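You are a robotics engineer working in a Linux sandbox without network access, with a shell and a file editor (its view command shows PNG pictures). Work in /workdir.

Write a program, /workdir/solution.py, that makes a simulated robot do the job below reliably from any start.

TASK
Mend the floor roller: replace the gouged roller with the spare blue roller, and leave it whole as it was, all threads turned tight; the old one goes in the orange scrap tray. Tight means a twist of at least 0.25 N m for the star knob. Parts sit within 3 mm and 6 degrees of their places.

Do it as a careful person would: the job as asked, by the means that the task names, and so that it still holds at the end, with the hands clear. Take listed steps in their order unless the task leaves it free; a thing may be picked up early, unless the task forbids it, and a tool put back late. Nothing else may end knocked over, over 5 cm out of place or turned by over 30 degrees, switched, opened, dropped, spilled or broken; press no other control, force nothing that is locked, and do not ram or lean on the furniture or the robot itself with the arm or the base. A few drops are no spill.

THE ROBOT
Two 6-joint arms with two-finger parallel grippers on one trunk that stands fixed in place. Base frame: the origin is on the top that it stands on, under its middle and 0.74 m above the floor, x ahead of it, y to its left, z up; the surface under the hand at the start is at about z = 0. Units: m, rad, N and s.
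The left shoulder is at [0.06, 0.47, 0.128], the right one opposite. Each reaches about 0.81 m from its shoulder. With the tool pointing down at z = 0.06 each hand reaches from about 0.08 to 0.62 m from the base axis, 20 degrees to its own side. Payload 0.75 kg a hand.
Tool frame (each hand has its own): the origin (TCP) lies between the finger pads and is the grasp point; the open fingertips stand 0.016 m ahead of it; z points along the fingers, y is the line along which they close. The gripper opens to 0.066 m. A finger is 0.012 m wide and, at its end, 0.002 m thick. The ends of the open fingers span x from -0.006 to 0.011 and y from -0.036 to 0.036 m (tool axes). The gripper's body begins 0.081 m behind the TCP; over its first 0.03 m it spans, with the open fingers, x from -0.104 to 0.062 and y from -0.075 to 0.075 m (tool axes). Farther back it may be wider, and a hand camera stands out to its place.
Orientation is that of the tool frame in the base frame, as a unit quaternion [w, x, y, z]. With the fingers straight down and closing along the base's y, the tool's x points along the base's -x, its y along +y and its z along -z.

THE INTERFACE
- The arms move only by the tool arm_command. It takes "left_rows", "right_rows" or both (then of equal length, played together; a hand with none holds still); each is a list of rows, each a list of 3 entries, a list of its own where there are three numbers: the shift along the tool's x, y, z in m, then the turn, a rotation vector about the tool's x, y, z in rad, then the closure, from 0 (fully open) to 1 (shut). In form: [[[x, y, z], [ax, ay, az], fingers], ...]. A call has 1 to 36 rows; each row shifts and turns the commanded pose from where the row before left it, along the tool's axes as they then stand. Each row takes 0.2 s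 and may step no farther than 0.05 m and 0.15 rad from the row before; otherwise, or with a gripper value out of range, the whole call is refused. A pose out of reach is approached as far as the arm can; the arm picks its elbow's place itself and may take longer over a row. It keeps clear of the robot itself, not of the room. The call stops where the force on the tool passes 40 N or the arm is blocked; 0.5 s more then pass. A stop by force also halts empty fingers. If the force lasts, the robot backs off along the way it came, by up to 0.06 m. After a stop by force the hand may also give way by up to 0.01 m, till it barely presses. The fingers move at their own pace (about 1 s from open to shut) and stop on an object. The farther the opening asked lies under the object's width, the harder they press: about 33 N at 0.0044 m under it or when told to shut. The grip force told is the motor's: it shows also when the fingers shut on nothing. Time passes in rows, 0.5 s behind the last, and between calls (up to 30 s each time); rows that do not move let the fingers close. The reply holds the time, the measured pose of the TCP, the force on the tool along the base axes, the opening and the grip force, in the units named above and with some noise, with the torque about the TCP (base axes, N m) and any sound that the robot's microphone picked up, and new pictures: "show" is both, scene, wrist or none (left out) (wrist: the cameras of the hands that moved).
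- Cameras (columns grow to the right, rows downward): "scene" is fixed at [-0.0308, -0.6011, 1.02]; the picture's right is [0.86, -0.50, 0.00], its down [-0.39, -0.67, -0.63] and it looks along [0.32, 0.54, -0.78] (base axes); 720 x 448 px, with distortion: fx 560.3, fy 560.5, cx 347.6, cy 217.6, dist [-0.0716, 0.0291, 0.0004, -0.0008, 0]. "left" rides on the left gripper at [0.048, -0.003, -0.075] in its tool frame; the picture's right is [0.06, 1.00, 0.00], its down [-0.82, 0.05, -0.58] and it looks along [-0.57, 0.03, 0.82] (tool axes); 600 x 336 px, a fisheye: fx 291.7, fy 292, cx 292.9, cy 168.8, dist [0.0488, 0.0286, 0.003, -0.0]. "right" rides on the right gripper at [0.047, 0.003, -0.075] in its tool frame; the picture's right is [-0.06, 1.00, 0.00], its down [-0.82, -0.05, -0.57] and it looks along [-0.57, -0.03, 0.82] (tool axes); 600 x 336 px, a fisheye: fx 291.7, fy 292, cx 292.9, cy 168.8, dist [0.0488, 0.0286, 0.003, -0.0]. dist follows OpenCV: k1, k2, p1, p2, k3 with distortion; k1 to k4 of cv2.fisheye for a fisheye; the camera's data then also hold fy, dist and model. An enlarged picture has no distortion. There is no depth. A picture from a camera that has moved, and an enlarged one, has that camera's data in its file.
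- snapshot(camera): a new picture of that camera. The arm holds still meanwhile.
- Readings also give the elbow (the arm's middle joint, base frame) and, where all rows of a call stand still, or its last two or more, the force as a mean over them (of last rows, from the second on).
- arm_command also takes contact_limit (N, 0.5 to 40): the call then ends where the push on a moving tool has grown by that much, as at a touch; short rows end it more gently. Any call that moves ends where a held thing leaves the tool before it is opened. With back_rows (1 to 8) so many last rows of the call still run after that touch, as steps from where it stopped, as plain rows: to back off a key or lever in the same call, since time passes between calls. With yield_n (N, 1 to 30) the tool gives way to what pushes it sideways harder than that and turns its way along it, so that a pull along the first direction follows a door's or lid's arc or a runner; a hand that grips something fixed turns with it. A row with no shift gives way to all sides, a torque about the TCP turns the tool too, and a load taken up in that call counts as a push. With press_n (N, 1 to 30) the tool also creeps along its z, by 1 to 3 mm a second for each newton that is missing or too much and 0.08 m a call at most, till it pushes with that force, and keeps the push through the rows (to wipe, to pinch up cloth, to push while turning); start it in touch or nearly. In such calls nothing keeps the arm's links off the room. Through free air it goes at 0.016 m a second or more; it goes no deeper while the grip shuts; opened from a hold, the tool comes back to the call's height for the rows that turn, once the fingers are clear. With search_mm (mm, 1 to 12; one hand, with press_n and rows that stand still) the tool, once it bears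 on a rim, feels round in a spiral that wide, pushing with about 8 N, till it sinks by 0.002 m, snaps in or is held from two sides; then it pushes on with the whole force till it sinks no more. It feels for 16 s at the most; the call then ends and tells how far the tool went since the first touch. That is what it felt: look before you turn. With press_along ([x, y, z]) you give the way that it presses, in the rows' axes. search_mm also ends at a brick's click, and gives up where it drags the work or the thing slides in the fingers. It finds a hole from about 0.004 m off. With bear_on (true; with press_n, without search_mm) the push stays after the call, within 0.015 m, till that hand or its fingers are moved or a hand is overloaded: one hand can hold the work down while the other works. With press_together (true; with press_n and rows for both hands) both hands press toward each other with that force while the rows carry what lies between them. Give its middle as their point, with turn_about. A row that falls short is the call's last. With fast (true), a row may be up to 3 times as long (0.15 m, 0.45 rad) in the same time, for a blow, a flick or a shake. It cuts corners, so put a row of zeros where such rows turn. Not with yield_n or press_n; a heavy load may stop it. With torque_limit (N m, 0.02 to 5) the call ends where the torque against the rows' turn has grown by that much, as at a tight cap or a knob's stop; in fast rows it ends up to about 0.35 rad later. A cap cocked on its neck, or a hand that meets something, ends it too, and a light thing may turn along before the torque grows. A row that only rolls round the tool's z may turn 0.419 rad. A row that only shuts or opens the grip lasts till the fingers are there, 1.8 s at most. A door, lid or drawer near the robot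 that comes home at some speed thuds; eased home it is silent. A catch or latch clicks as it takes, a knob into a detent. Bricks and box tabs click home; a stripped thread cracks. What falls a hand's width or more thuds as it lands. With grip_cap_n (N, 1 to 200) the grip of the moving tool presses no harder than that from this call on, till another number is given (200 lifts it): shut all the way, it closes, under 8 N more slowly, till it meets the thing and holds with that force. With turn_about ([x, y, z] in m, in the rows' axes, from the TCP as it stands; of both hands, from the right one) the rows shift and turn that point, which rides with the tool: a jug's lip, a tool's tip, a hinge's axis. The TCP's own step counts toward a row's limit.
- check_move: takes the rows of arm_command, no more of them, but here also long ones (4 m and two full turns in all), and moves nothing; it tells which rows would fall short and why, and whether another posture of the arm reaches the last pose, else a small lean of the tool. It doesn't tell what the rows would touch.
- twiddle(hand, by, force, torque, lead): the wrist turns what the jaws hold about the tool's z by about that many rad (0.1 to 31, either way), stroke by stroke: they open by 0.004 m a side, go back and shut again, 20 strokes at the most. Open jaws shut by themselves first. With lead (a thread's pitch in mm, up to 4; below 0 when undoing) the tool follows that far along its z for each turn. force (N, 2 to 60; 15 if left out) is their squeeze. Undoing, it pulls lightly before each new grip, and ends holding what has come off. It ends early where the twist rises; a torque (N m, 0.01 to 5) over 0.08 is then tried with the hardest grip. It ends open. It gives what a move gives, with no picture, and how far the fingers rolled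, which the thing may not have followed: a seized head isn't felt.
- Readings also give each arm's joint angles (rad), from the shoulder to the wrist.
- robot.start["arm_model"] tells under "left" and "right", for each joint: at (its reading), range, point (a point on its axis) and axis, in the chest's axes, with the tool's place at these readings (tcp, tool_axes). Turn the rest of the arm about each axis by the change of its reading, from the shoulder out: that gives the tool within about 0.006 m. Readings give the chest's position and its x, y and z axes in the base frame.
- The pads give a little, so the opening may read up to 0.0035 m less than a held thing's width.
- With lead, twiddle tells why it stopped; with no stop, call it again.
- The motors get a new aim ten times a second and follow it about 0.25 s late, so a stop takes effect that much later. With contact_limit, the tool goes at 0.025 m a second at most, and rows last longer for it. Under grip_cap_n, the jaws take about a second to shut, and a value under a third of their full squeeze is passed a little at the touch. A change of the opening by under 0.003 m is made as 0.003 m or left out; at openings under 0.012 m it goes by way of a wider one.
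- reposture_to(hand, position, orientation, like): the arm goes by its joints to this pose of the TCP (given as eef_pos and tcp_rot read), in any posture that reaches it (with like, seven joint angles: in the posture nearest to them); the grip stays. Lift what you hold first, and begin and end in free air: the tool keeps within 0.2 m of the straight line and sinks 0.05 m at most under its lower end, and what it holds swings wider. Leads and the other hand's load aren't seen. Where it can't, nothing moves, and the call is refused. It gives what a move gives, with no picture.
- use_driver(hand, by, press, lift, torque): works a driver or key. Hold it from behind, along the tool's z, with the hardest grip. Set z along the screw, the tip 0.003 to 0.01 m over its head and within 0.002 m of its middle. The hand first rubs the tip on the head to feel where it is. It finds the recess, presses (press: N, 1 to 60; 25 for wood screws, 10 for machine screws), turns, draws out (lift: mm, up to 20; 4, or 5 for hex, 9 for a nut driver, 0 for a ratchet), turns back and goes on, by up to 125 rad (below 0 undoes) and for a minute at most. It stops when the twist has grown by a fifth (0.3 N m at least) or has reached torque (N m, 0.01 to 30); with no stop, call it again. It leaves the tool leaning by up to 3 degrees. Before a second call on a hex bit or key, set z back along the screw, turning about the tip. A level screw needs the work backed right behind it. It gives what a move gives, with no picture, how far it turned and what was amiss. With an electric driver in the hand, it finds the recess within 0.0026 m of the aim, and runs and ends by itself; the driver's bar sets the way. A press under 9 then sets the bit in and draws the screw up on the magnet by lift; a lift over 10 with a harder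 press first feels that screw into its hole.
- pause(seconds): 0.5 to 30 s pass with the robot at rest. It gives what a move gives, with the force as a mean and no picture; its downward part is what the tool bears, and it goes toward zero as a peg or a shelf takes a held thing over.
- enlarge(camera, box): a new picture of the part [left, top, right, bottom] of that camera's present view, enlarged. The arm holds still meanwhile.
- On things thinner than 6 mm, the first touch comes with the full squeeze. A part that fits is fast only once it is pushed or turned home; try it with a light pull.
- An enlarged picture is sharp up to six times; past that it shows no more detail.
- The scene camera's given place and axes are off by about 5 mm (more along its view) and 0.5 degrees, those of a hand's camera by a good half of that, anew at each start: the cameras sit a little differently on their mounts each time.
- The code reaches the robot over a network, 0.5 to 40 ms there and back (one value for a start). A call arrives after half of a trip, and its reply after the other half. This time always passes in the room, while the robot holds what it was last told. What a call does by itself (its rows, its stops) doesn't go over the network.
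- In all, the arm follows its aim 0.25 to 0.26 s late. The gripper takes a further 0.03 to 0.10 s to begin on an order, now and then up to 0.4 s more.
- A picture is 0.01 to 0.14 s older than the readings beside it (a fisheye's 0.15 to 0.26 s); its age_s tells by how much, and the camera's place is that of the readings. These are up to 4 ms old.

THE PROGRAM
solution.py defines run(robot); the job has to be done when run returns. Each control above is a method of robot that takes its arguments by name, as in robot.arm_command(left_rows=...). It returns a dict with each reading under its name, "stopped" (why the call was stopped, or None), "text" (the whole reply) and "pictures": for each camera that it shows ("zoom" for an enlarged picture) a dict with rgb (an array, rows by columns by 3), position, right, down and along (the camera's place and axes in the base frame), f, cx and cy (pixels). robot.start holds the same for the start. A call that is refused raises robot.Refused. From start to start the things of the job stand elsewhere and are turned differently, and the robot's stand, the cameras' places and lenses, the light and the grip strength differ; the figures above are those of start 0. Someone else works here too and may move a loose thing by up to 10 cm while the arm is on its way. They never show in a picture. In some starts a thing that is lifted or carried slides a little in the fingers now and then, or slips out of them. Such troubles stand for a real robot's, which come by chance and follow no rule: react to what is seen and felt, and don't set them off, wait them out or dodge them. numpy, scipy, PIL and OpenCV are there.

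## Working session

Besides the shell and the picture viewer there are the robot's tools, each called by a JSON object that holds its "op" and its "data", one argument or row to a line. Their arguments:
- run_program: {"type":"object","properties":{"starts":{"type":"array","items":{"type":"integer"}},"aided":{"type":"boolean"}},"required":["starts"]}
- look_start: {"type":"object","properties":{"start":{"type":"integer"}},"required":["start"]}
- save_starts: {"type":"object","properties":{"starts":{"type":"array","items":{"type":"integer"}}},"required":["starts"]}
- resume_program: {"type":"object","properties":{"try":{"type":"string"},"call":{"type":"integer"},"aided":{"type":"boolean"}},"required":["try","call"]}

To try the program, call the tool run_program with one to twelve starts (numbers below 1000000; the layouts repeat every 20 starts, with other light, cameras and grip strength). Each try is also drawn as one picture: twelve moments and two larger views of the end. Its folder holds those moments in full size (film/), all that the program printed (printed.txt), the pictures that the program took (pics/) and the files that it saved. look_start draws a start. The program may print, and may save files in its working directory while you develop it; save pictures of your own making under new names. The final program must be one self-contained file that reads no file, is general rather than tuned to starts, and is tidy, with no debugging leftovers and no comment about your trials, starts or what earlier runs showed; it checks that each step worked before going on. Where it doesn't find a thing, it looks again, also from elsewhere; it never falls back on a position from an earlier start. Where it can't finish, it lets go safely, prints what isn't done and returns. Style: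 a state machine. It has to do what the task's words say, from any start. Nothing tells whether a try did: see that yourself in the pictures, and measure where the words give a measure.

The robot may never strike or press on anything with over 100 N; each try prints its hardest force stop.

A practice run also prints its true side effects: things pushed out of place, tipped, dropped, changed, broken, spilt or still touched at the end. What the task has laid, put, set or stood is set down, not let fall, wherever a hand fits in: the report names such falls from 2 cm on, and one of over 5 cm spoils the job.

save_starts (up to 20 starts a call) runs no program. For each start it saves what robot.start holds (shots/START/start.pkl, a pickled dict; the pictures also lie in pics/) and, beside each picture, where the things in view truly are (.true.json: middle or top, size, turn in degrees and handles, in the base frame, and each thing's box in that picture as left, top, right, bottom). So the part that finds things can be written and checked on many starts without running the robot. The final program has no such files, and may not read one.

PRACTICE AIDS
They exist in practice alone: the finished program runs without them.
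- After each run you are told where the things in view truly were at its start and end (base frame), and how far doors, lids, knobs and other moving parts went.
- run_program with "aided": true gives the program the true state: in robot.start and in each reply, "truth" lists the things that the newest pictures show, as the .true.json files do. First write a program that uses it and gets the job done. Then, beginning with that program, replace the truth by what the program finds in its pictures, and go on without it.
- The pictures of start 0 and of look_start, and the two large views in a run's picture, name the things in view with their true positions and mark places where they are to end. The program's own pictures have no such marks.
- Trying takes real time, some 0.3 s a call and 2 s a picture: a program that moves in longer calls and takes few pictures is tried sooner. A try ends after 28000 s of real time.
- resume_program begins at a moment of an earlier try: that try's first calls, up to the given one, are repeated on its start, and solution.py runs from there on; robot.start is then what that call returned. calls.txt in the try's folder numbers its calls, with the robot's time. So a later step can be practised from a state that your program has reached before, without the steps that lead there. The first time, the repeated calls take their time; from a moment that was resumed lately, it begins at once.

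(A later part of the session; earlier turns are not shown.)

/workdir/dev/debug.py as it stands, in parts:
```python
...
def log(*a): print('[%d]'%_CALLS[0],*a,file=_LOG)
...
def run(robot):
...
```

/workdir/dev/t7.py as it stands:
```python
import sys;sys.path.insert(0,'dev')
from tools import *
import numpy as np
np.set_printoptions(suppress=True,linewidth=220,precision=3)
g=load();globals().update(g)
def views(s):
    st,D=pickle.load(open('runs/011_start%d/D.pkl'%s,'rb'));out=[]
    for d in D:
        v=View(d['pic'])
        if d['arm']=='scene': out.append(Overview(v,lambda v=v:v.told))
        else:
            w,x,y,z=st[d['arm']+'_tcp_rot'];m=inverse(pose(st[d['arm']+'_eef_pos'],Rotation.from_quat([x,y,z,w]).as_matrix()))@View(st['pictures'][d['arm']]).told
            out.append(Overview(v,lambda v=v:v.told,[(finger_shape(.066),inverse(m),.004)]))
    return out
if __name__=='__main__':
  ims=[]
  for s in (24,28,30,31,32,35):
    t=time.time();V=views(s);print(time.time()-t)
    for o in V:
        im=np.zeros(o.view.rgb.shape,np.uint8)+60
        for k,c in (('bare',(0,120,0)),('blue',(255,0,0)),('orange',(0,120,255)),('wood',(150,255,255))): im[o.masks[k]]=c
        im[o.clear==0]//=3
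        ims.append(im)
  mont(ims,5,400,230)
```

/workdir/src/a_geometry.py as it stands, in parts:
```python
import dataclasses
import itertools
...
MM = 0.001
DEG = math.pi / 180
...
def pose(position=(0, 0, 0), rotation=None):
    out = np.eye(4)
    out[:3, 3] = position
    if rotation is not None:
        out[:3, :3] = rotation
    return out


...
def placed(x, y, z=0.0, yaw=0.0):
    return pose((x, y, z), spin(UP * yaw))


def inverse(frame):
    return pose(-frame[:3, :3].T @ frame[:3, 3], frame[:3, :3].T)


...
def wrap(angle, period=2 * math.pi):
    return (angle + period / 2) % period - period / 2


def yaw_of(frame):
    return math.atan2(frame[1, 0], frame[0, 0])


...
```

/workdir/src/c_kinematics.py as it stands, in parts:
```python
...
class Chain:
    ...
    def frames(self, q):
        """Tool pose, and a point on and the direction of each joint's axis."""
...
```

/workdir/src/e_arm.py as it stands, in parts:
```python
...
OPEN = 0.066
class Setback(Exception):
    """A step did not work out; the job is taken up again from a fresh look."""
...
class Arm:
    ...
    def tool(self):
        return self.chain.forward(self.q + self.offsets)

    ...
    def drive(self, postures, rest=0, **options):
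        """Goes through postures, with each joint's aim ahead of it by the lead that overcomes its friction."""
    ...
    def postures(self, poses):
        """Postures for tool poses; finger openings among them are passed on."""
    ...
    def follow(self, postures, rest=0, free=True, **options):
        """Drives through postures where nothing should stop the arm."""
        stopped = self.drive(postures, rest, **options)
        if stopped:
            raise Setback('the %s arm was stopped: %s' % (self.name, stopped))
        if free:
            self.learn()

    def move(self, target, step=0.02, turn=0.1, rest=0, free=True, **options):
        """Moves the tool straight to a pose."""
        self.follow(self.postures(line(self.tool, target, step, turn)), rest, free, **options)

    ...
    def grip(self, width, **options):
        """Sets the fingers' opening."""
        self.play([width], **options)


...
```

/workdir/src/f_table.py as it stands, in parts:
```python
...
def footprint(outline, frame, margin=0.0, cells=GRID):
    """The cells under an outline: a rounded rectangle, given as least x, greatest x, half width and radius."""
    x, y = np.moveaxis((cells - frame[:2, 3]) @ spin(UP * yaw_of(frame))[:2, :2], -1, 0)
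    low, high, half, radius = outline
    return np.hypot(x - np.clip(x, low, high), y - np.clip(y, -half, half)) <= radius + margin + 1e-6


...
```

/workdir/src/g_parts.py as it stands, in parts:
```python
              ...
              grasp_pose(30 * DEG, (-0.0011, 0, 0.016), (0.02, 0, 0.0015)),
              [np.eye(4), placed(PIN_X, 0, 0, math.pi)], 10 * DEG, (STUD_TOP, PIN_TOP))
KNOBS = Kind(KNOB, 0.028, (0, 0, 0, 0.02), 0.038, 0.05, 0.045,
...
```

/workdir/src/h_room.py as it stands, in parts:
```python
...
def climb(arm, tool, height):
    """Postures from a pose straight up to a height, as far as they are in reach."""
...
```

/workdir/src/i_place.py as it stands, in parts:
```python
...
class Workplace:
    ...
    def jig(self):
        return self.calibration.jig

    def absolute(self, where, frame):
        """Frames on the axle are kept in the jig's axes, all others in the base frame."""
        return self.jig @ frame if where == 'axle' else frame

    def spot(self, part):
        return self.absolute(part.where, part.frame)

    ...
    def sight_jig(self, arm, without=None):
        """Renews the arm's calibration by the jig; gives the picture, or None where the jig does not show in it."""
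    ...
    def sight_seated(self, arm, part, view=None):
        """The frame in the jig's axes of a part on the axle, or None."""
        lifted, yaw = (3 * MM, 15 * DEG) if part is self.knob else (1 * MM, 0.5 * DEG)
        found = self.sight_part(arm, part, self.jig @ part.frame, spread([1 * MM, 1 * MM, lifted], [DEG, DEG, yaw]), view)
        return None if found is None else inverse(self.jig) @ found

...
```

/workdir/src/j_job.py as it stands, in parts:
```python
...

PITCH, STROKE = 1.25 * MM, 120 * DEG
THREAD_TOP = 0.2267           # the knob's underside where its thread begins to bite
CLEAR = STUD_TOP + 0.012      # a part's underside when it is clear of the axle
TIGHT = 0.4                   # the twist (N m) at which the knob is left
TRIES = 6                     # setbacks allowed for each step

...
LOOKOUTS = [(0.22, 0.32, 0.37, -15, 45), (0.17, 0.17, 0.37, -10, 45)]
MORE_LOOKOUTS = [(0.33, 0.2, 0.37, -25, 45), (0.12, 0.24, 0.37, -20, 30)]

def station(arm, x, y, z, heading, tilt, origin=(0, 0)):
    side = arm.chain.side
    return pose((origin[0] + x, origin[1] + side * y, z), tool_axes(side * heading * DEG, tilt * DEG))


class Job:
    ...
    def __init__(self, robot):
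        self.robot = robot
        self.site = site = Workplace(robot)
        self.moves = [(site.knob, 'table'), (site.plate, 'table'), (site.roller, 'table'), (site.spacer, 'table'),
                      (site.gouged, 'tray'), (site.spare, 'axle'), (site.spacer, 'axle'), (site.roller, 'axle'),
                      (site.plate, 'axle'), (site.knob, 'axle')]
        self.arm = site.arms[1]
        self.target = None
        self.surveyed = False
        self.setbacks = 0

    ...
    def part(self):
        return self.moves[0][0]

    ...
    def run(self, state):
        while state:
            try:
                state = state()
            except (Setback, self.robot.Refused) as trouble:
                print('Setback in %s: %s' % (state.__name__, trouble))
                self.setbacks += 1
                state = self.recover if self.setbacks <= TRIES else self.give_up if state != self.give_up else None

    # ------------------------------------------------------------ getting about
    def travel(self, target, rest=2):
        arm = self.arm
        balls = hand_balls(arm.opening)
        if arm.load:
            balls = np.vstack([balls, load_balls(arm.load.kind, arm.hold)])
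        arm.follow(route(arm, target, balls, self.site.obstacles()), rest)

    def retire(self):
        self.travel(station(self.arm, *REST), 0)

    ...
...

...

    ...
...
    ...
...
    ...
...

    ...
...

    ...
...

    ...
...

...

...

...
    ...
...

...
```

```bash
        if arm is not self.arm:
            self.retire()
            self.arm = arm

    def look_round(self, lookouts):
        views = []
        for lookout in lookouts:
            self.travel(station(self.arm, *lookout))
            views.append(self.site.overview(self.arm))
        return views

    def held_height(self):
        return (inverse(self.site.jig) @ self.arm.tool @ self.arm.hold)[2, 3]

    def holding(self, kind):
        return abs(self.arm.opening - kind.width + 0.001) < 0.004 and self.arm.squeeze > 10

    # ------------------------------------------------------------ states: finding things

    def begin(self):
        for arm in self.site.arms:
            arm.reposture(arm.posture(station(arm, *REST)))
        return self.survey

    def survey(self):
        """Looks over the table from both hands, and finds the jig, the tray and the spare."""
        site = self.site
        views = [site.overview()]
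        for arm in site.arms[::-1]:
            self.use(arm)
            views += self.look_round(LOOKOUTS + MORE_LOOKOUTS * (self.setbacks > 0))
            if not site.sight_fingers(arm):
                raise Setback('the fingers do not show in the %s camera' % arm.name)
            for place in [site.jig[:2, 3]] if site.jig_found else find_stacks(views):
                self.travel(station(arm, -0.04, 0.03, 0.34, -30, 40, place))
                if not site.jig_found:
                    site.discover_jig(arm, place)
                if site.jig_found and site.sight_jig(arm):
                    break
            else:
                raise Setback('the floor roller does not show')
        site.tray = find_tray(views)
        if site.tray is None:
            raise Setback('the scrap tray does not show')
        spares = find_loose(views, ROLLERS, MIDDLE & ~site.taken(0.015))
        if not spares:
            raise Setback('the spare roller does not show')
        site.spare.where, site.spare.frame = 'table', spares[0]
        site.chart(views)
        self.surveyed, self.setbacks = True, 0
        return self.plan

    def search(self):
        """Looks for a part that is not where it was: first round its last place, then all over the table."""
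        site, part = self.site, self.part
        last = part.frame[:2, 3]
        part.where = 'unknown'
        views = []
        for arm, lookouts in ((self.arm, None), (self.arm, LOOKOUTS), (site.arms[self.arm is site.arms[0]], LOOKOUTS)):
            self.use(arm)
            if lookouts:
                views += self.look_round(lookouts + MORE_LOOKOUTS)
            else:
                self.travel(self.vantage(last, 0.3))
                views += [site.overview(arm), site.overview()]
            if self.goal == 'tray' and find_tray(views) is not None:
                site.tray = find_tray(views)
            frames = find_loose(views, part.kind, ~site.taken(0.005, ['tray']))
            for frame in sorted(frames, key=lambda f: np.linalg.norm(f[:2, 3] - last) > 0.13):
                in_tray = bool(footprint(TRAY, site.tray, -0.0, frame[:2, 3]))
                view_from = self.vantage(frame[:2, 3], 0.3)
                if view_from is not None:
                    self.travel(view_from)
                    found = site.sight_standing(arm, part, shifted(frame, UP * TRAY_FLOOR * in_tray), 0.012)
                    if found is not None:
                        part.where, part.frame, part.doubt = 'tray' if in_tray else 'table', found, 0.006
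                        return self.check if part.where == self.goal else self.plan
        raise Setback('the %s does not show' % part.name)

    def vantage(self, place, height):
        """A pose from which the hand looks down on a place; None where there is none in reach."""
        arm, obstacles, balls = self.arm, self.site.obstacles(), hand_balls(OPEN)
        poses = [placed(*place, 0, heading) @ pose((-back, 0, height), tool_axes(0, tilt * DEG))
                 for heading in np.arange(0, 360, 20) * DEG for back, tilt in ((0.05, 40), (0.12, 50))]
        costs = [strain(arm, [tool], balls, obstacles) for tool in poses]
        costs = [cost + 0.2 * np.linalg.norm(arm.posture(tool) - arm.q) if cost < 30 else math.inf
                 for cost, tool in zip(costs, poses)]
        return poses[np.argmin(costs)] if min(costs) < math.inf else None

    # ------------------------------------------------------------ states: planning

    def easiest(self, arm, where, frames, obstacles, turn=0.0):
        """Of frames that the part may have, the one at which the arm handles it best, with the cost of that."""
        kind, best = self.part.kind, (math.inf, None)
        rises = (0, kind.standoff) + (CLEAR - self.part.seat,) * (where == 'axle')
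        yaws = np.linspace(0, turn, 3) if kind is KNOBS and where == 'axle' else [0.0]
        for frame in frames:
            if where != 'axle' or abs(yaw_of(frame)) <= kind.leeway:
                poses = [self.site.absolute(where, frame) @ placed(0, 0, rise, yaw) @ kind.grasp for yaw in yaws for rise in rises]
                cost = strain(arm, poses, hand_balls(kind.opening), obstacles)
                if cost < math.inf:
                    cost += 0.03 * np.mean([arm.posture(tool)[5] ** 2 for tool in poses])
                best = min(best, (cost, frame), key=lambda pair: pair[0])
        return best

    def easiest_take(self, arm):
        part = self.part
        obstacles = self.site.obstacles([part, part.where])
        return self.easiest(arm, part.where, [part.frame @ turn for turn in part.kind.turns], obstacles,
                            -STROKE if self.goal == 'axle' else STROKE)

    def easiest_put(self, arm):
        site, part = self.site, self.part
        obstacles = site.obstacles([part, self.goal])
        if self.goal == 'axle':
            return self.easiest(arm, 'axle', [placed(0, 0, part.seat) @ turn for turn in turns(36)], obstacles, -STROKE)
        if self.goal == 'tray':
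            return self.easiest(arm, 'tray', [shifted(site.tray, UP * TRAY_FLOOR) @ turn for turn in turns(24)], obstacles)
        margin = obstacles.away[..., 0] - part.kind.radius
        free = MIDDLE & (margin > 0.03) & (mean_under(site.bare, stamp((0, 0, 0, 0.05))) > 0.97)
        costs = np.linalg.norm(GRID - site.jig[:2, 3], axis=-1) / 0.25 + (np.maximum(0.08 - margin, 0) / 0.04) ** 2
        costs += np.maximum(0.05 - arm.chain.side * (GRID[..., 1] - site.jig[1, 3]), 0) / 0.1
        if site.spare.where == 'table':
            costs += (np.maximum(0.17 - np.linalg.norm(GRID - site.spare.frame[:2, 3], axis=-1), 0) / 0.06) ** 2
        best = math.inf, None
        for place in itertools.islice(peaks(-costs - 100 * ~free, -50, 0.025), 60):
            if costs[cell_of(place)] < best[0]:
                frames = [placed(*place) @ turn @ pose(-part.kind.middle * [1, 1, 0]) for turn in turns(12)]
                cost, frame = self.easiest(arm, 'table', frames, obstacles)
                best = min(best, (cost + costs[cell_of(place)], frame), key=lambda pair: pair[0])
        return best

    def plan(self):
        """Chooses the arm for the next move, and how it takes the part and puts it down."""
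        part, options = self.part, []
        for arm in self.site.arms:
            take, put = self.easiest_take(arm), self.easiest_put(arm)
            options.append((take[0] + put[0] + 0.7 * (arm is not self.arm), arm, take[1], put[1]))
        cost, arm, frame, self.target = min(options, key=lambda option: option[0])
        if cost == math.inf:
            raise Setback('no arm can move the %s' % part.name)
        part.frame = frame
        if part.handler is not arm:
            part.doubt = max(part.doubt, 0.008)
        self.use(arm)
        return self.find

    # ------------------------------------------------------------ states: taking a part

    def find(self):
        """Looks at the part from just above, till it is where the hand expects it."""
        site, arm, part = self.site, self.arm, self.part
        arm.width = part.kind.opening
        for _ in range(3):
            self.travel(shifted(site.spot(part), UP * part.kind.standoff) @ part.kind.grasp)
            before = inverse(arm.tool) @ site.spot(part)
            if part.where == 'axle':
                view = site.sight_jig(arm)
                if not view:
                    raise Setback('the floor roller does not show')
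                if part is site.knob:
                    self.sight_knob()
            else:
                found = site.sight_standing(arm, part, part.frame, part.doubt)
                if found is None:
                    return self.search
                part.frame, part.doubt = found, 0.002
            if np.linalg.norm(difference(before, inverse(arm.tool) @ site.spot(part))[:3]) < 0.005:
                return self.grasp
        raise Setback('the %s does not stay in one place' % part.name)

    def sight_knob(self):
        knob = self.site.knob
        found = self.site.sight_seated(self.arm, knob)
        if found is None:
            raise Setback('the knob does not show on its stud')
        knob.frame = placed(0, 0, found[2, 3], yaw_of(found))

    def grasp(self):
        site, arm, part = self.site, self.arm, self.part
        tool = site.spot(part) @ part.kind.grasp
        arm.move(shifted(tool, UP * 0.008), 0.012)
        arm.settle(shifted(tool, UP * 0.008), 1.5 * MM, tries=2)
        arm.move(tool, 0.004, free=False)
        if np.linalg.norm(arm.tool[:3, 3] - tool[:3, 3]) > 0.004:
            raise Setback('the fingers do not get round the %s' % part.name)
        arm.grip(0.0)
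        if not self.holding(part.kind):
            raise Setback('the fingers have not caught the %s' % part.name)
        if part is site.knob and part.where == 'axle':
            return self.screw if self.goal == 'axle' else self.unscrew
        self.take_up(site.spot(part))
        return self.lift

    def take_up(self, frame):
        """Notes that the part is in the hand, which has drawn it to the middle between the fingers."""
        arm, part = self.arm, self.part
        arm.load, arm.hold = part, inverse(arm.tool) @ frame
        arm.hold[1, 3] -= carry(arm.hold, part.kind.middle)[1]
        part.where, part.frame = 'hand', frame

    def over_axle(self):
        return np.linalg.norm((inverse(self.site.jig) @ self.arm.tool @ self.arm.hold)[:2, 3]) < 0.015

    def lift(self):
        arm = self.arm
        rise = max(CLEAR - self.held_height(), 0.005) if self.over_axle() else 0.03
        arm.move(shifted(arm.tool, UP * rise), 0.012, free=False)
        if not self.holding(self.part.kind) or self.over_axle() and self.held_height() < STUD_TOP + 0.004:
            raise Setback('the %s has not come up' % self.part.name)
        return self.bring

    # ------------------------------------------------------------ states: putting a part

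    def tool_for(self, height, shift=(0, 0, 0), yaw=0.0):
        """The tool's pose with the held part over its target, its underside at a height."""
        frame = self.target @ placed(0, 0, height - self.target[2, 3], yaw)
        return shifted(self.site.absolute(self.goal, frame), shift) @ inverse(self.arm.hold)

    def bring(self):
        """Carries the part to just above its target, and looks at how it lies in the hand."""
        site, arm = self.site, self.arm
        if self.goal == 'tray':
            self.follow_tray()
        self.travel(self.tool_for(CLEAR if self.goal == 'axle' else 0.045))
        if not site.sight_load(arm):
            raise Setback('the %s does not show in the hand' % self.part.name)
        if self.goal != 'axle':
            return self.set_down
        site.sight_jig(arm)
        return self.thread_on

    def follow_tray(self):
        """Looks at the tray from above, since it may have been moved."""
        site, views = self.site, []
        for lookouts in ((), LOOKOUTS, MORE_LOOKOUTS):
            if lookouts:
                views += self.look_round(lookouts)
            else:
                self.travel(self.tool_for(0.25))
                views += [site.overview(self.arm), site.overview()]
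            tray = find_tray(views)
            if tray is not None:
                site.tray = tray
                cost, self.target = self.easiest_put(self.arm)
                if cost < math.inf:
                    return
        raise Setback('the scrap tray does not show in reach')

    def set_down(self):
        """Lowers the part till the table or the tray bears it."""
        arm, floor = self.arm, self.target[2, 3]
        arm.move(self.tool_for(floor + 0.012), 0.012)
        for height in floor - np.arange(0.002, 0.02, 0.004):
            arm.move(self.tool_for(height), 0.004, free=False)
            reached = (arm.tool @ arm.hold)[2, 3]
            if reached > floor + 0.011:
                raise Setback('something is in the way of the %s' % self.part.name)
            if reached > height + 0.0025:
                return self.release
        raise Setback('the %s finds nothing to stand on' % self.part.name)

    def thread_on(self):
        """Lowers the part over the stud and down to its seat; the knob only as far as its thread."""
        arm, part = self.arm, self.part
        above = self.tool_for(STUD_TOP + 0.004)
        arm.move(above, 0.006)
        arm.settle(above, 0.9 * MM, arm.hold[:3, 3])
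        for rim in part.kind.rims:
            self.pass_rim(rim)
        if part is self.site.knob:
            return self.start_thread
        arm.move(self.tool_for(part.seat + 0.003), 0.01, free=False)
        arm.move(self.tool_for(part.seat - 0.002), 0.003, free=False)
        if abs(self.held_height() - part.seat) > 0.003:
            raise Setback('the %s does not get down to its seat' % part.name)
        return self.release

    def pass_rim(self, rim):
        """Lowers the part past an edge that it may catch on; if it does, slides it about on it till it drops."""
        arm = self.arm
        if self.held_height() > rim + 0.008:
            arm.move(self.tool_for(rim + 0.002), 0.006, free=False)
        arm.move(self.tool_for(rim - 0.006), 0.003, free=False)
        for radius in (2 * MM, 3.5 * MM, 5 * MM, None):
            if self.held_height() < rim - 0.003:
                return
            if not radius:
                raise Setback('the %s does not go over the axle' % self.part.name)
            shifts = [radius * min(1, (k + 1) / 4) * np.array([math.cos(a), math.sin(a), 0])
                      for k, a in enumerate(np.arange(14) * 40 * DEG)]
            if rim == PIN_TOP:
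                poses = [self.tool_for(rim - 0.004, yaw=shift[1] / PIN_X) for shift in shifts]
            else:
                poses = [self.tool_for(rim - 0.004, shift) for shift in shifts]
            arm.follow(arm.postures(poses + [self.tool_for(rim - 0.006)]), free=False)

    def release(self):
        """Lets go of the part and draws the hand up."""
        site, arm, part = self.site, self.arm, self.part
        if arm.load:
            frame = arm.tool @ arm.hold
            part.frame = self.target if self.goal == 'axle' else placed(*frame[:3, 3], yaw_of(frame))
            part.where, part.doubt, part.handler, arm.load = self.goal, 0.002, arm, None
        arm.follow([arm.q, part.kind.opening], free=False)
        arm.move(shifted(arm.tool, UP * part.kind.standoff), 0.012, rest=2)
        return self.check

    def check(self):
        """Looks whether the part is where it belongs."""
        site, arm, part = self.site, self.arm, self.part
        if self.goal == 'axle':
            found = site.sight_seated(arm, part) if site.sight_jig(arm, part) else None
            if found is None or np.linalg.norm(found[:3, 3] - [0, 0, part.seat]) > 0.003:
                raise Setback('the %s does not show on its seat' % part.name)
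        else:
            found = site.sight_standing(arm, part, part.frame, part.doubt)
            if found is None:
                return self.search
            part.frame = found
        self.moves.pop(0)
        self.setbacks = 0
        return self.plan if self.moves else self.finish

    # ------------------------------------------------------------ states: the knob

    def arc(self, yaws, heights, step, hold=None):
        """Tool poses that turn the knob between two yaws while its underside goes between two heights."""
        grasp = KNOBS.grasp if hold is None else inverse(hold)
        count = math.ceil(abs(yaws[1] - yaws[0]) / step)
        return [self.site.jig @ placed(0, 0, z, yaw) @ grasp
                for yaw, z in np.linspace((yaws[0], heights[0]), (yaws[1], heights[1]), count + 1)[1:]]

    def knob_pose(self, yaw, height):
        return self.site.jig @ placed(0, 0, height, yaw) @ KNOBS.grasp

    def go_back(self, end, begin, height, rest=0):
        """Lets go of the knob and turns the hand back for another stroke."""
        poses = [self.knob_pose(end, height)] * 2 + [KNOBS.opening] + self.arc((end, begin), (height, height), 17 * DEG)
        self.arm.follow(self.arm.postures(poses), rest, free=False, fast=True)

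    def unscrew(self):
        """Turns the knob stroke by stroke, pulling lightly, till it comes away."""
        arm, knob = self.arm, self.site.knob
        begin, rise, gives = yaw_of(knob.frame), PITCH * STROKE / (2 * math.pi), []
        end = begin + STROKE
        for _ in range(30):
            height = min(knob.frame[2, 3] + rise, THREAD_TOP + 0.001)
            poses = self.arc((begin, end), (knob.frame[2, 3], height + 0.006), 17 * DEG)
            arm.follow(arm.postures([0.0] + poses), 1, free=False, fast=True)
            knob.frame = placed(0, 0, height, begin)
            if not self.holding(KNOBS):
                raise Setback('the fingers have lost the knob')
            gives.append(arm.tool[2, 3] - self.knob_pose(end, height)[2, 3])
            if len(gives) == 1 and height > knob.seat + 0.002 or gives[-1] > np.median(gives) + 0.0025 or height > THREAD_TOP:
                before = arm.tool[2, 3]
                arm.move(self.knob_pose(end, height + 0.013), 0.004, free=False)
                if arm.tool[2, 3] - before > 0.004:
                    self.take_up(arm.tool @ inverse(KNOBS.grasp))
                    return self.lift
            self.go_back(end, begin, height)
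        raise Setback('the knob does not come off')

    def start_thread(self):
        """Presses the knob lightly on its stud and gives it its first stroke."""
        arm, knob = self.arm, self.site.knob
        begin = yaw_of(self.target)
        arm.move(self.tool_for(THREAD_TOP - 0.003), 0.003, free=False)
        poses = self.arc((begin, begin - STROKE), (THREAD_TOP - 0.003,) * 2, 8 * DEG, arm.hold)
        arm.follow(arm.postures(poses), free=False)
        if self.held_height() > THREAD_TOP + 0.002:
            raise Setback('the knob does not go over its stud')
        knob.where, knob.frame, arm.load = 'axle', placed(0, 0, THREAD_TOP, begin), None
        self.go_back(begin - STROKE, begin, THREAD_TOP)
        return self.screw

    def screw(self):
        """Turns the knob down stroke by stroke; the last ones are slow and end where it is tight."""
        arm, knob = self.arm, self.site.knob
        begin, rise = yaw_of(knob.frame), PITCH * STROKE / (2 * math.pi)
        end = begin - STROKE
        for stroke in range(1, 40):
            height = knob.frame[2, 3]
            near = height < knob.seat + 0.002
            poses = self.arc((begin, end), (height, height - rise - 0.002), (6 if near else 17) * DEG)
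            if near:
                arm.grip(0.0)
                stopped = arm.drive(arm.postures(poses), torque_limit=TIGHT)
                if stopped:
                    return self.release
            else:
                arm.follow(arm.postures([0.0] + poses), free=False, fast=True)
            if not self.holding(KNOBS):
                raise Setback('the fingers have lost the knob')
            knob.frame = placed(0, 0, max(height - rise, knob.seat), begin)
            self.go_back(end, begin, knob.frame[2, 3], 2 * (stroke % 3 == 0))
            if stroke % 3 == 0:
                self.sight_knob()
        raise Setback('the knob does not get tight')

    # ------------------------------------------------------------ states: setbacks and the end

    def recover(self):
        raise NotImplementedError

    def finish(self):
        self.retire()
        print('The floor roller is mended.')

    def give_up(self):
        print('Not done:', '; '.join('the %s is not on the %s' % (part.name, goal) for part, goal in self.moves))


def run(robot):
    job = Job(robot)
    job.run(job.begin)
E
python3 - <<'E'
s=open('/workdir/src/g_parts.py').read()
s=s.replace("    grasp: np.ndarray\n","    standoff: float   # the hand's height over its grasp while it looks at it\n    grasp: np.ndarray\n")
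s=s.replace("0.05, OPEN, grasp_pose","0.05, OPEN, 0.07,\n               grasp_pose").replace("(0, 0, 0.045)),\n               turns(36)","(0, 0, 0.045)), turns(36)")
s=s.replace("0.038, 0.046, grasp_pose","0.038, 0.046, 0.045,\n               grasp_pose").replace("(0, 0, 0.0023)),\n               turns(36)","(0, 0, 0.0023)), turns(36)")
s=s.replace("0.032, 0.046,\n","0.032, 0.046, 0.055,\n").replace("0.038, 0.05, grasp_pose","0.038, 0.05, 0.045,\n             grasp_pose").replace("0.0225)),\n             turns(6)","0.0225)), turns(6)")
s=s.replace("    frame: np.ndarray = None    # where it stands, when off the axle\n","    frame: np.ndarray = None    # on the axle in the jig's axes, else in the base frame\n")
s+="    handler: Arm = None         # the arm that put it there\n"
open('/workdir/src/g_parts.py','w').write(s)
s=open('/workdir/src/e_arm.py').read()
s=s.replace("        self.width = OPEN\n        self.lens","        self.width = OPEN\n        self.load, self.hold = None, None\n        self.lens")
open('/workdir/src/e_arm.py','w').write(s)
s=open('/workdir/dev/debug.py').read()
s=s[:s.index("_run=run")]
s=s.replace("    name=next((k for k,v in globals().items() if v is shape),'shape%d'%len(shape))","    name=next((k for k,v in globals().items() if v is shape),'fingers' if len(shape)==4 else 'jig')")
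s=s.replace("            r=f(**kw)\n","            r=f(**kw)\n            if 'truth' in r: _TRUTH.update({(t['name'],round(t['centre'][2],2) if t['name'] in ('blue roller','spacer') else 0):t for t in r['truth']})\n")
s=s.replace("_N=[0];","_N=[0];_TRUTH={};")
s+='''_play=Arm.play
def _p(a,aims,rest=0,**o):
    r=_play(a,aims,rest,**o)
    last=[x for x in aims if not np.isscalar(x)]
    import sys;f=sys._getframe(1)
    while f and not isinstance(f.f_locals.get('self'),Job): f=f.f_back
    T=a.tool;W=getattr(a,'_want',None);s=''
    if W is not None and last:
        W=a.chain.forward(W+a.offsets);s='miss %s %s'%(((T[:3,3]-W[:3,3])*1e3).round(1),(spin_vector(T[:3,:3]@W[:3,:3].T)/DEG).round(1))
    if a.load and _JOB: s+=' held %s'%((inverse(_JOB[0].site.jig)@T@a.hold)[:3,3]*1e3).round(1)
    log(' ',f.f_code.co_name if f else '',a.name[0],len(aims),'t %.0f'%a.reply['t'],(T[:3,3]*1e3).round(0),s,'lead',((a.aim-a.q)*1e3).round(0),'F',a.force.round(0),'Mz',a.moment[2],'w %.1f g %.0f'%(a.opening*1e3,a.squeeze))
    return r
Arm.play=_p
_drive=Arm.drive
def _d(a,postures,rest=0,**o):
    a._want=([x for x in postures if not np.isscalar(x)] or [None])[-1]
    return _drive(a,postures,rest,**o)
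Arm.drive=_d
_JOB=[];_KINDS={'R':ROLLERS,'S':SPACERS,'P':PLATES,'K':KNOBS}
class _P(_pickle.Pickler):
    def persistent_id(s,o):
        if isinstance(o,_Spy): return 'robot'
        if isinstance(o,Kind): return next(k for k,v in _KINDS.items() if v is o)
        if isinstance(o,View): return 'lens'+next(a.name for a in _JOB[0].site.arms if a.lens is o)
        if isinstance(o,type) and globals().get(o.__name__) is o and o.__name__[0].isupper(): return 'cls'+o.__name__
        if isinstance(o,dict) and 'text' in o and 't' in o: return 'reply'
def _dump(job,name):
    import io,zlib;b=io.BytesIO()
    lens={a.name:{k:v for k,v in vars(a.lens).items() if k not in ('rgb','log')} for a in job.site.arms}
    _P(b).dump(job);_pickle.dump((name,_CALLS[0],_N[0],lens,zlib.compress(b.getvalue())),open('s%03d_%s.pkl'%(_CALLS[0],name),'wb'))
def _load(blob,robot):
    import io,zlib
    name,_CALLS[0],_N[0],lens,z=_pickle.loads(blob)
    class U(_pickle.Unpickler):
        def persistent_load(s,k):
            if k=='robot': return robot
            if k=='reply': return robot.start
            if k.startswith('cls'): return globals()[k[3:]]
            if k.startswith('lens'): v=View.__new__(View);vars(v).update(lens[k[4:]]);return v
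            return _KINDS[k]
    return U(io.BytesIO(zlib.decompress(z))).load(),name
def _wrap(name):
    f=getattr(Job,name)
    def g(job):
        if name in ('plan','bring','find','grasp','thread_on','screw','recover','search','start_thread','tighten'):
            try: _dump(job,name)
            except Exception as e: log('dump failed',repr(e))
        log('==',name,*([job.part.name,'->',job.goal] if job.moves else []),job.arm.name,'t %.0f'%max(a.reply.get('t',0) for a in job.site.arms),'cpu %.0f'%_time.process_time())
        if _STOP and _STOP(job,name): print('dev stop at',name);return None
        try: r=f(job)
        except Exception as e: log('   !!',repr(e));raise
        if name in ('survey',): log('   jig',job.site.calibration.place,'tray',job.site.tray[:2,3],'spare',job.site.spare.frame[:2,3],'err',[(a.errors[:6]/DEG).round(1) for a in job.site.arms])
        if name=='plan' and job.moves: log('   take',job.part.frame[:3,3],'%.0f'%(yaw_of(job.part.frame)/DEG),'put',job.target[:3,3],'%.0f'%(yaw_of(job.target)/DEG),job.arm.name)
        if job.arm.load and name in ('bring','grasp'): d=difference(inverse(job.part.kind.grasp),job.arm.hold);log('   hold',(d[:3]*1e3).round(1),(d[3:]/DEG).round(1))
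        return r
    g.__name__=name;setattr(Job,name,g)
for _n in 'begin survey search plan find grasp lift bring set_down thread_on release check unscrew start_thread screw tighten recover finish give_up right_up'.split():
    if hasattr(Job,_n): _wrap(_n)
_seated=Workplace.sight_seated
def _ss(site,arm,part,*a,**k):
    r=_seated(site,arm,part,*a,**k)
    if r is not None: log('   seated',part.name,(r[:3,3]*1e3).round(1),'tilt',(r[:2,2]/DEG).round(1),'yaw %.0f'%(yaw_of(r)/DEG))
    return r
Workplace.sight_seated=_ss
_STOP=globals().get('_STOP');_RESUME=globals().get('_RESUME')
def run(robot):
    t=_time.time();robot=_Spy(robot)
    try:
        if _RESUME:
            import base64;job,name=_load(base64.b64decode(_RESUME),robot)
        else: job,name=Job(robot),'begin'
        _JOB[:]=[job];job.run(getattr(job,name))
    except Exception as e:
        import traceback; log(traceback.format_exc()); print('CRASH',repr(e)[:200],[(f.name,f.lineno) for f in traceback.extract_tb(e.__traceback__)][-3:])
    finally: print('real %.0f s, calls %d'%(_time.time()-t,_CALLS[0]))
'''
open('/workdir/dev/debug.py','w').write(s)
E
cat > dev/mk.sh <<'E'
#!/bin/bash
# mk.sh [stop-expression of job,name] [resume pickle]
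cd /workdir; : > /tmp/extra.py
[ -n "$1" ] && echo "_STOP=lambda job,name: $1" >> /tmp/extra.py
[ -n "$2" ] && echo "_RESUME='$(base64 -w0 $2)'" >> /tmp/extra.py
dev/build.sh /tmp/extra.py
E
chmod +x dev/mk.sh
cat > dev/t9.py <<'E'
from t7 import *
class Rb: pass
for s in (24,28,30,31,32,35):
    V=views(s);rb=Rb();rb.start=pickle.load(open('runs/011_start%d/D.pkl'%s,'rb'))[0]
    job=Job(rb);site=job.site;t=time.time()
    c=find_stacks([V[4],V[2],V[3]]);print(s,'stacks',np.array(c).round(3).tolist())
    site.calibration.place[:2]={24:(.3,0),28:(.15,0),30:(.2,.1),31:(.25,0),32:(.25,.1),35:(.3,.05)}[s];site.jig_found=True
    site.tray=find_tray(V);sp=find_loose(V,ROLLERS,MIDDLE&~site.taken(.015));print('  tray',site.tray[:2,3],'spares',[f[:2,3].round(3).tolist() for f in sp])
    site.spare.where,site.spare.frame='table',sp[0];site.chart(V);job.arm=site.arms[0]
    job.use=lambda a:setattr(job,'arm',a);o=[]
    while job.moves:
        job.plan();p=job.part
        o.append('%s %s %.0f>(%.2f,%.2f) %.0f [%.1f %.1f]'%(job.arm.name[0],p.name[:3],yaw_of(p.frame)/DEG,*job.target[:2,3],yaw_of(job.target)/DEG,job.easiest_take(job.arm)[0],job.easiest_put(job.arm)[0]))
        p.where,p.frame=job.goal,job.target;job.moves.pop(0)
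    print('  ',' | '.join(o),'%.0fs'%(time.time()-t))
E
python3 dev/t9.py
```

```text
24 stacks [[0.3, -0.005], [0.195, -0.07], [0.355, 0.04]]
  tray [ 0.253 -0.29 ] spares [[0.205, -0.07], [0.445, 0.09]]Traceback (most recent call last):
  File "/workdir/dev/t9.py", line 12, in <module>
    job.plan();p=job.part
    ~~~~~~~~^^
  File "/workdir/src/j_job.py", line 207, in plan
    raise Setback('no arm can move the %s' % part.name)
Setback: no arm can move the star knob
```

```bash
cd /workdir && python3 - <<'E'
s=open('src/j_job.py').read()
def rp(a,b,n=1):
    global s
    assert s.count(a)>=1,a
    s=s.replace(a,b)
rp("def easiest(self, arm, where, frames, obstacles, turn=0.0):","def easiest(self, arm, where, frames, obstacles):")
rp('''        rises = (0, kind.standoff) + (CLEAR - self.part.seat,) * (where == 'axle')
        yaws = np.linspace(0, turn, 3) if kind is KNOBS and where == 'axle' else [0.0]
''','''        steps = [np.eye(4), placed(0, 0, kind.standoff)]
        if where == 'axle':
            steps += [placed(0, 0, CLEAR - self.part.seat, yaw) for yaw in ((-SWING, SWING) if kind is KNOBS else (0,))]
''')
rp("poses = [self.site.absolute(where, frame) @ placed(0, 0, rise, yaw) @ kind.grasp for yaw in yaws for rise in rises]","poses = [self.site.absolute(where, frame) @ step @ kind.grasp for step in steps]")
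rp(''', obstacles,
                            -STROKE if self.goal == 'axle' else STROKE)''',', obstacles)')
rp("obstacles, -STROKE)","obstacles)")
rp("PITCH, STROKE = 1.25 * MM, 120 * DEG\n","SWING = 60 * DEG              # of the hand to either side, as it turns the knob\nRISE = 1.25 * MM / 3          # of the knob in one such stroke\n")
a=s.index("    def unscrew(self)");b=s.index("    # ------------------------------------------------------------ states: setbacks")
s=s[:a]+'''    def unscrew(self):
        """Turns the knob stroke by stroke, pulling lightly, till it comes away."""
        arm, knob = self.arm, self.site.knob
        middle, gives = yaw_of(knob.frame), []
        begin, end = middle, middle + SWING
        for _ in range(30):
            height = min(knob.frame[2, 3] + RISE * (end - begin) / (2 * SWING), THREAD_TOP + 0.001)
            poses = self.arc((begin, end), (knob.frame[2, 3], height + 0.006), 17 * DEG)
            arm.follow(arm.postures([0.0] + poses), 1, free=False, fast=True)
            knob.frame = placed(0, 0, height, middle)
            if not self.holding(KNOBS):
                raise Setback('the fingers have lost the knob')
            gives.append(arm.tool[2, 3] - self.knob_pose(end, height)[2, 3])
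            if len(gives) == 1 and height > knob.seat + 0.003 or gives[-1] > np.median(gives) + 0.0025 or height > THREAD_TOP:
                before = arm.tool[2, 3]
                arm.move(self.knob_pose(end, height + 0.013), 0.004, free=False)
                if arm.tool[2, 3] - before > 0.004:
                    self.take_up(arm.tool @ inverse(KNOBS.grasp))
                    arm.follow(arm.postures(self.arc((end, middle), (CLEAR, CLEAR), 8 * DEG)))
                    return self.lift
            begin = middle - SWING
            self.go_back(end, begin, height)
        raise Setback('the knob does not come off')

    def start_thread(self):
        """Presses the knob lightly on its stud and gives it its first stroke."""
        arm, knob = self.arm, self.site.knob
        middle = yaw_of(self.target)
        arm.move(self.tool_for(THREAD_TOP - 0.003), 0.003, free=False)
        poses = self.arc((middle, middle - SWING), (THREAD_TOP - 0.003,) * 2, 8 * DEG, arm.hold)
        arm.follow(arm.postures(poses), free=False)
        if self.held_height() > THREAD_TOP + 0.002:
            raise Setback('the knob does not go over its stud')
        knob.where, knob.frame, arm.load = 'axle', placed(0, 0, THREAD_TOP, middle), None
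        self.go_back(middle - SWING, middle, THREAD_TOP, 2)
        self.sight_knob()
        return self.screw

    def screw(self):
        """Turns the knob down stroke by stroke; the last ones are slow and end where it is tight."""
        arm, knob = self.arm, self.site.knob
        middle = yaw_of(knob.frame)
        begin, end = middle, middle - SWING
        for stroke in range(1, 40):
            height = knob.frame[2, 3]
            near = height < knob.seat + 0.002
            poses = self.arc((begin, end), (height, height - 0.002), (6 if near else 17) * DEG)
            if near:
                arm.grip(0.0)
                if arm.drive(arm.postures(poses), torque_limit=TIGHT):
                    arm.follow([arm.q, KNOBS.opening], free=False)
                    self.go_back(yaw_of(inverse(self.site.jig) @ arm.tool @ inverse(KNOBS.grasp)), middle, knob.seat)
                    knob.frame = placed(0, 0, knob.seat, middle)
                    return self.release
            else:
                arm.follow(arm.postures([0.0] + poses), free=False, fast=True)
            if not self.holding(KNOBS):
                raise Setback('the fingers have lost the knob')
            knob.frame = placed(0, 0, max(height - RISE, knob.seat), middle)
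            begin = middle + SWING
            self.go_back(end, begin, knob.frame[2, 3], 2 * (stroke % 3 == 0))
            if stroke % 3 == 0:
                self.sight_knob()
        raise Setback('the knob does not get tight')

'''+s[b:]
rp("        count = math.ceil(abs(yaws[1] - yaws[0]) / step)\n","        yaws = yaws[0], yaws[0] + wrap(yaws[1] - yaws[0])\n        count = max(1, math.ceil(abs(yaws[1] - yaws[0]) / step))\n")
open('src/j_job.py','w').write(s)
E
python3 dev/t9.py
```

```text
24 stacks [[0.3, -0.005], [0.195, -0.07], [0.355, 0.04]]
  tray [ 0.253 -0.29 ] spares [[0.205, -0.07], [0.445, 0.09]]
   l sta -60>(0.30,0.15) -60 [0.9 0.6] | l sid 0>(0.16,0.11) 90 [0.1 0.8] | l out 10>(0.24,0.25) -120 [0.2 1.2] | l spa -20>(0.05,0.14) -120 [0.0 1.2] | r gou -10>(0.25,-0.29) 180 [0.2 0.0] | r spa 10>(0.00,0.00) -10 [0.2 0.2] | l spa -110>(0.00,0.00) -20 [0.0 0.0] | l out -140>(0.00,0.00) 10 [0.1 0.2] | l sid 90>(0.00,0.00) 0 [0.0 0.1] | l sta -60>(0.00,0.00) -60 [0.0 0.9] 4s
28 stacks [[0.14, -0.1], [0.15, 0.0], [0.14, 0.07]]
  tray [ 0.243 -0.277] spares [[0.135, -0.1]]
   l sta -60>(0.15,0.15) -60 [0.0 0.6] | l sid 0>(-0.01,0.16) 0 [10.8 0.9] | l out -30>(0.25,0.26) 90 [4.8 1.1] | l spa -20>(0.26,0.14) -120 [0.1 0.9] | r gou 30>(0.24,-0.28) -173 [4.8 0.0] | r spa 30>(0.00,0.00) 30 [0.5 4.8] | l spa -120>(0.00,0.00) -20 [0.2 0.1] | l out 90>(0.00,0.00) -30 [0.0 4.8] | l sid 0>(0.00,0.00) 10 [0.0 9.1] | l sta -60>(0.00,0.00) -80 [0.0 0.0] 6s
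30 stacks [[0.17, -0.06], [0.195, 0.09], [0.255, 0.13]]
  tray [ 0.273 -0.182] spares [[0.17, -0.055], [0.135, 0.065], [0.23, -0.015]]
   l sta -60>(0.06,0.15) -90 [0.0 0.6] | l sid 0>(0.10,0.25) 30 [0.1 1.0] | l out 0>(-0.02,0.24) 30 [0.1 1.1] | l spa -20>(-0.04,0.13) 0 [0.0 1.6] | r gou 30>(0.27,-0.18) 172 [4.8 0.0] | r spa -170>(0.00,0.00) 30 [0.6 4.8] | l spa 0>(0.00,0.00) -20 [0.3 0.0] | l out 30>(0.00,0.00) 0 [0.0 0.1] | l sid 30>(0.00,0.00) 10 [0.0 0.1] | l sta -90>(0.00,0.00) -70 [0.0 0.0] 6s
31 stacks [[0.24, 0.005], [0.31, 0.01], [0.19, 0.055]]
  tray [ 0.318 -0.133] spares [[0.315, 0.1]]
   l sta -60>(0.12,0.09) -90 [0.0 0.7] | l sid 0>(0.21,0.21) 180 [0.1 0.9] | l out 10>(0.05,0.19) 0 [0.2 1.2] | r spa 20>(0.12,-0.08) 90 [0.0 0.6] | r gou -10>(0.32,-0.13) 158 [0.1 0.1] | l spa -70>(0.00,0.00) 10 [1.3 0.1] | l spa -130>(0.00,0.00) -20 [0.3 0.0] | l out 20>(0.00,0.00) 10 [0.0 0.2] | l sid 180>(0.00,0.00) 0 [0.0 0.1] | l sta -90>(0.00,0.00) -70 [0.0 0.0] 4s
32 stacks [[0.26, 0.105], [0.145, -0.135], [0.305, 0.16]]
  tray [ 0.337 -0.066] spares [[0.14, -0.125], [0.32, 0.25], [0.21, 0.0], [0.445, 0.305]]
   l sta -60>(0.11,0.15) -90 [0.0 0.6] | l sid 0>(0.15,0.27) 30 [0.1 0.9] | l out 20>(0.03,0.25) 60 [0.1 1.1] | l spa -20>(-0.04,0.15) -30 [0.0 1.3] | l gou 20>(0.34,-0.07) -0 [0.1 0.2] | l spa -100>(0.00,0.00) 20 [0.6 0.1] | l spa -30>(0.00,0.00) -20 [0.1 0.0] | l out 50>(0.00,0.00) 20 [0.0 0.1] | l sid 30>(0.00,0.00) 10 [0.0 0.1] | l sta -90>(0.00,0.00) -60 [0.0 0.0] 4s
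35 stacks [[0.295, 0.045], [0.35, 0.09], [0.35, 0.16]]
  tray [ 0.218 -0.155] spares [[0.31, 0.19], [0.36, 0.18]]
   l sta -60>(0.16,0.10) -90 [0.0 0.6] | l sid 0>(0.14,0.22) 60 [0.1 1.0] | l out 20>(0.02,0.20) 0 [0.1 1.3] | l spa -20>(0.18,0.00) -60 [0.0 1.8] | l gou 20>(0.22,-0.15) -45 [0.1 0.2] | l spa 10>(0.00,0.00) 20 [1.0 0.1] | l spa -50>(0.00,0.00) -20 [0.0 0.0] | l out 10>(0.00,0.00) 20 [0.0 0.1] | l sid 60>(0.00,0.00) 10 [0.0 0.1] | l sta -90>(0.00,0.00) -60 [0.0 0.0] 4s
```

```bash
cd /workdir && python3 - <<'E'
s=open('src/j_job.py').read()
def rp(a,b,n=1):
    global s
    assert s.count(a)>=1,a
    s=s.replace(a,b)
rp('''        return self.easiest(arm, part.where, [part.frame @ turn for turn in part.kind.turns], obstacles)
''','''        frames = [part.frame @ turn for turn in part.kind.turns]
        as_it_was = self.easiest(arm, part.where, frames[:1], obstacles)
        if part is self.site.plate and as_it_was[0] < 20:
            return as_it_was
        return self.easiest(arm, part.where, frames, obstacles)
''')
rp("free = MIDDLE & (margin > 0.03)","free = MIDDLE & (GRID[..., 0] > 0.03) & (margin > 0.03)")
rp("self.travel(station(arm, -0.04, 0.03, 0.34, -30, 40, place))","self.travel(station(arm, *OVER_JIG, place))")
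rp("MORE_LOOKOUTS = [","OVER_JIG = (-0.04, 0.03, 0.34, -30, 40)\nMORE_LOOKOUTS = [")
a=s.index("    def recover(self)");b=s.index("def run(robot)")
s=s[:a]+'''    def recover(self):
        """After a setback: goes on with a part that is still in the hand, or else frees the hand and looks anew."""
        site, arm, part = self.site, self.arm, self.part
        if not self.surveyed:
            return self.survey
        if arm.load and self.holding(part.kind):
            if self.goal == 'axle' and self.setbacks % 3 == 0:
                self.moves.insert(0, (part, 'table'))
            elif self.goal == 'table':
                site.bare &= ~footprint(part.kind.outline, self.target)
            cost, target = self.easiest_put(arm)
            self.target = target if cost < math.inf else self.target
            return self.lift
        if arm.load:
            part.where, part.frame, arm.load = 'unknown', arm.tool @ arm.hold, None
        arm.follow([arm.q, part.kind.opening] + climb(arm, arm.tool, arm.tool[2, 3] + 0.04), free=False)
        near_jig = np.linalg.norm(site.spot(part)[:2, 3] - site.jig[:2, 3]) < 0.05
        return self.search_axle if near_jig else self.search if part.where == 'unknown' else self.plan

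    def search_axle(self):
        """Looks whether the part is on the axle, on its seat or caught higher up."""
        site, arm, part = self.site, self.arm, self.part
        self.travel(station(arm, *OVER_JIG, site.jig[:2, 3]))
        view = site.sight_jig(arm, part)
        if not view:
            raise Setback('the floor roller does not show')
        last, yaw = site.spot(part), yaw_of(part.frame) * (part.where == 'axle')
        for height in (part.seat,) + (part.kind.rims or (THREAD_TOP,)):
            part.where, part.frame = 'axle', placed(0, 0, height, yaw)
            found = site.sight_seated(arm, part, view)
            if found is not None:
                part.frame = placed(0, 0, found[2, 3], yaw_of(found)) if part is site.knob else part.frame
                seated = self.goal == 'axle' and height == part.seat and part is not site.knob
                return self.check if seated else self.plan
        part.where, part.frame = 'unknown', last
        return self.search

    def give_up(self):
        """Tells what is not done, and sets down what is in the hand."""
        arm, first = self.arm, not self.given_up
        if first:
            print('Not done: %s.' % '; '.join('putting the %s %s' % (part.name, GOALS[goal]) for part, goal in self.moves))
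            self.given_up, self.setbacks = True, TRIES - 2
        if arm.load and first:
            self.moves = [(arm.load, 'table')]
            cost, self.target = self.easiest_put(arm)
            if cost < math.inf:
                return self.lift
        with contextlib.suppress(Setback, self.robot.Refused):
            if arm.load:
                arm.drive(climb(arm, pose((*arm.tool[:2, 3], 0), arm.tool[:3, :3]), arm.tool[2, 3])[::-1], contact_limit=20)
                arm.load = None
            arm.drive([arm.q, OPEN] + climb(arm, arm.tool, 0.3))
            self.retire()

    def finish(self):
        self.retire()
        if not self.given_up:
            print('The floor roller is mended.')


'''+s[b:]
rp("        self.surveyed = False\n","        self.surveyed = self.given_up = False\n")
rp("                state = self.recover if self.setbacks <= TRIES else self.give_up if state != self.give_up else None\n","                state = self.recover if self.setbacks <= TRIES and self.moves else self.give_up\n")
rp("TRIES = 6 ","GOALS = {'table': 'aside', 'tray': 'in the scrap tray', 'axle': 'on the axle'}\nTRIES = 6 ")
open('src/j_job.py','w').write(s)
E
sed -i 's/^import dataclasses/import contextlib\nimport dataclasses/' src/a_geometry.py
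sed -i 's/math.pi)\], 10 \* DEG/math.pi)], 5 * DEG/' src/g_parts.py
sed -i 's/^MAST_BLOCKS = .*/MAST_BLOCKS = [((0, 0, 0, 0.045), 0.09), ((-0.03, -0.005, 0, 0.02), 0.17), ((-0.1, -0.035, 0, 0.02), 0.39)]/' src/i_place.py
sed -i 's/finish give_up right_up/finish give_up search_axle right_up/' dev/debug.py
dev/mk.sh "job.setbacks>1"
```

```text
1853 solution.py
```

{"op": "run_program", "data": {
  "starts": [41,50]
}}

```text
start 41: the program ran to its end; ended at 278 s after 132 calls; force stops 0; side effects: jr gouged is still touched; picture: runs/012_start41/film.png
truly, at the start (base frame, m): blue roller middle [0.25, 0.1, 0.049], turned -90.0 degrees; nylon spacer middle [0.25, 0.1, 0.082], turned -90.0 degrees; spare blue roller middle [0.285, -0.016, 0.029], turned -58.0 degrees; nylon spacer middle [0.25, 0.1, 0.148], turned -90.0 degrees; blue roller middle [0.25, 0.1, 0.181], turned -90.0 degrees; side plate bar middle [0.271, 0.1, 0.215], turned -90.0 degrees; star knob middle [0.25, 0.1, 0.233], turned -90.0 degrees; gouged roller middle [0.25, 0.1, 0.115], turned -90.0 degrees; scrap top [0.241, -0.163, 0.004], turned -126.0 degrees; roller leaflet middle [0.482, 0.433, 0.133], turned -90.0 degrees; hand roller frame middle [0.4, 0.1, 0.121], turned -90.0 degrees; orange scrap tray middle [0.241, -0.163, 0.015], turned -126.0 degrees
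truly, at the end (base frame, m): blue roller middle [0.25, 0.1, 0.049], turned -90.0 degrees; nylon spacer middle [0.25, 0.1, 0.082], turned -90.0 degrees; spare blue roller middle [0.285, -0.016, 0.029], turned -58.0 degrees; nylon spacer middle [0.276, 0.343, 0.004], turned -131.0 degrees; blue roller middle [0.143, 0.285, 0.029], turned 99.0 degrees; side plate bar middle [0.089, 0.172, 0.004], turned 29.0 degrees; star knob middle [0.249, 0.242, 0.014], turned -91.0 degrees; gouged roller middle [0.251, 0.1, 0.27], turned -89.0 degrees; scrap top [0.241, -0.163, 0.004], turned -126.0 degrees; hand roller frame middle [0.399, 0.1, 0.121], turned -90.0 degrees; orange scrap tray middle [0.241, -0.163, 0.015], turned -126.0 degrees
Setback in bring: a pose is out of the left arm's reach
Setback in bring: a pose is out of the left arm's reach
dev stop at recover
real 470 s, calls 132

start 50: the program ran to its end; ended at 304 s after 150 calls; force stops 0; side effects: jr gouged is still touched; picture: runs/012_start50/film.png
truly, at the start (base frame, m): blue roller middle [0.2, 0.1, 0.049], turned -90.0 degrees; spare blue roller middle [0.205, -0.027, 0.029], turned -39.0 degrees; blue roller middle [0.2, 0.1, 0.181], turned -90.0 degrees; side plate bar middle [0.221, 0.1, 0.215], turned -90.0 degrees; star knob middle [0.2, 0.1, 0.233], turned -90.0 degrees; gouged roller middle [0.2, 0.1, 0.115], turned -90.0 degrees; scrap top [0.3, -0.17, 0.004], turned -90.0 degrees; hand roller frame middle [0.35, 0.1, 0.121], turned -90.0 degrees; roller leaflet middle [0.384, 0.392, 0.133], turned -107.0 degrees; orange scrap tray middle [0.3, -0.17, 0.015], turned -90.0 degrees
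truly, at the end (base frame, m): blue roller middle [0.2, 0.1, 0.049], turned -90.0 degrees; spare blue roller middle [0.205, -0.027, 0.029], turned -39.0 degrees; nylon spacer middle [0.19, 0.204, 0.004], turned -101.0 degrees; blue roller middle [0.029, 0.297, 0.029], turned -42.0 degrees; side plate bar middle [0.136, 0.263, 0.004], turned -60.0 degrees; star knob middle [0.064, 0.144, 0.014], turned -120.0 degrees; gouged roller middle [0.199, 0.101, 0.266], turned -90.0 degrees; scrap top [0.3, -0.17, 0.004], turned -90.0 degrees; hand roller frame middle [0.349, 0.1, 0.121], turned -90.0 degrees; orange scrap tray middle [0.3, -0.17, 0.015], turned -90.0 degrees; roller leaflet middle [0.384, 0.392, 0.133], turned -107.0 degrees
Setback in survey: a pose is out of the right arm's reach
Setback in set_down: the left arm was stopped: out of reach
Setback in bring: a pose is out of the left arm's reach
Setback in bring: a pose is out of the left arm's reach
dev stop at recover
real 493 s, calls 150
```

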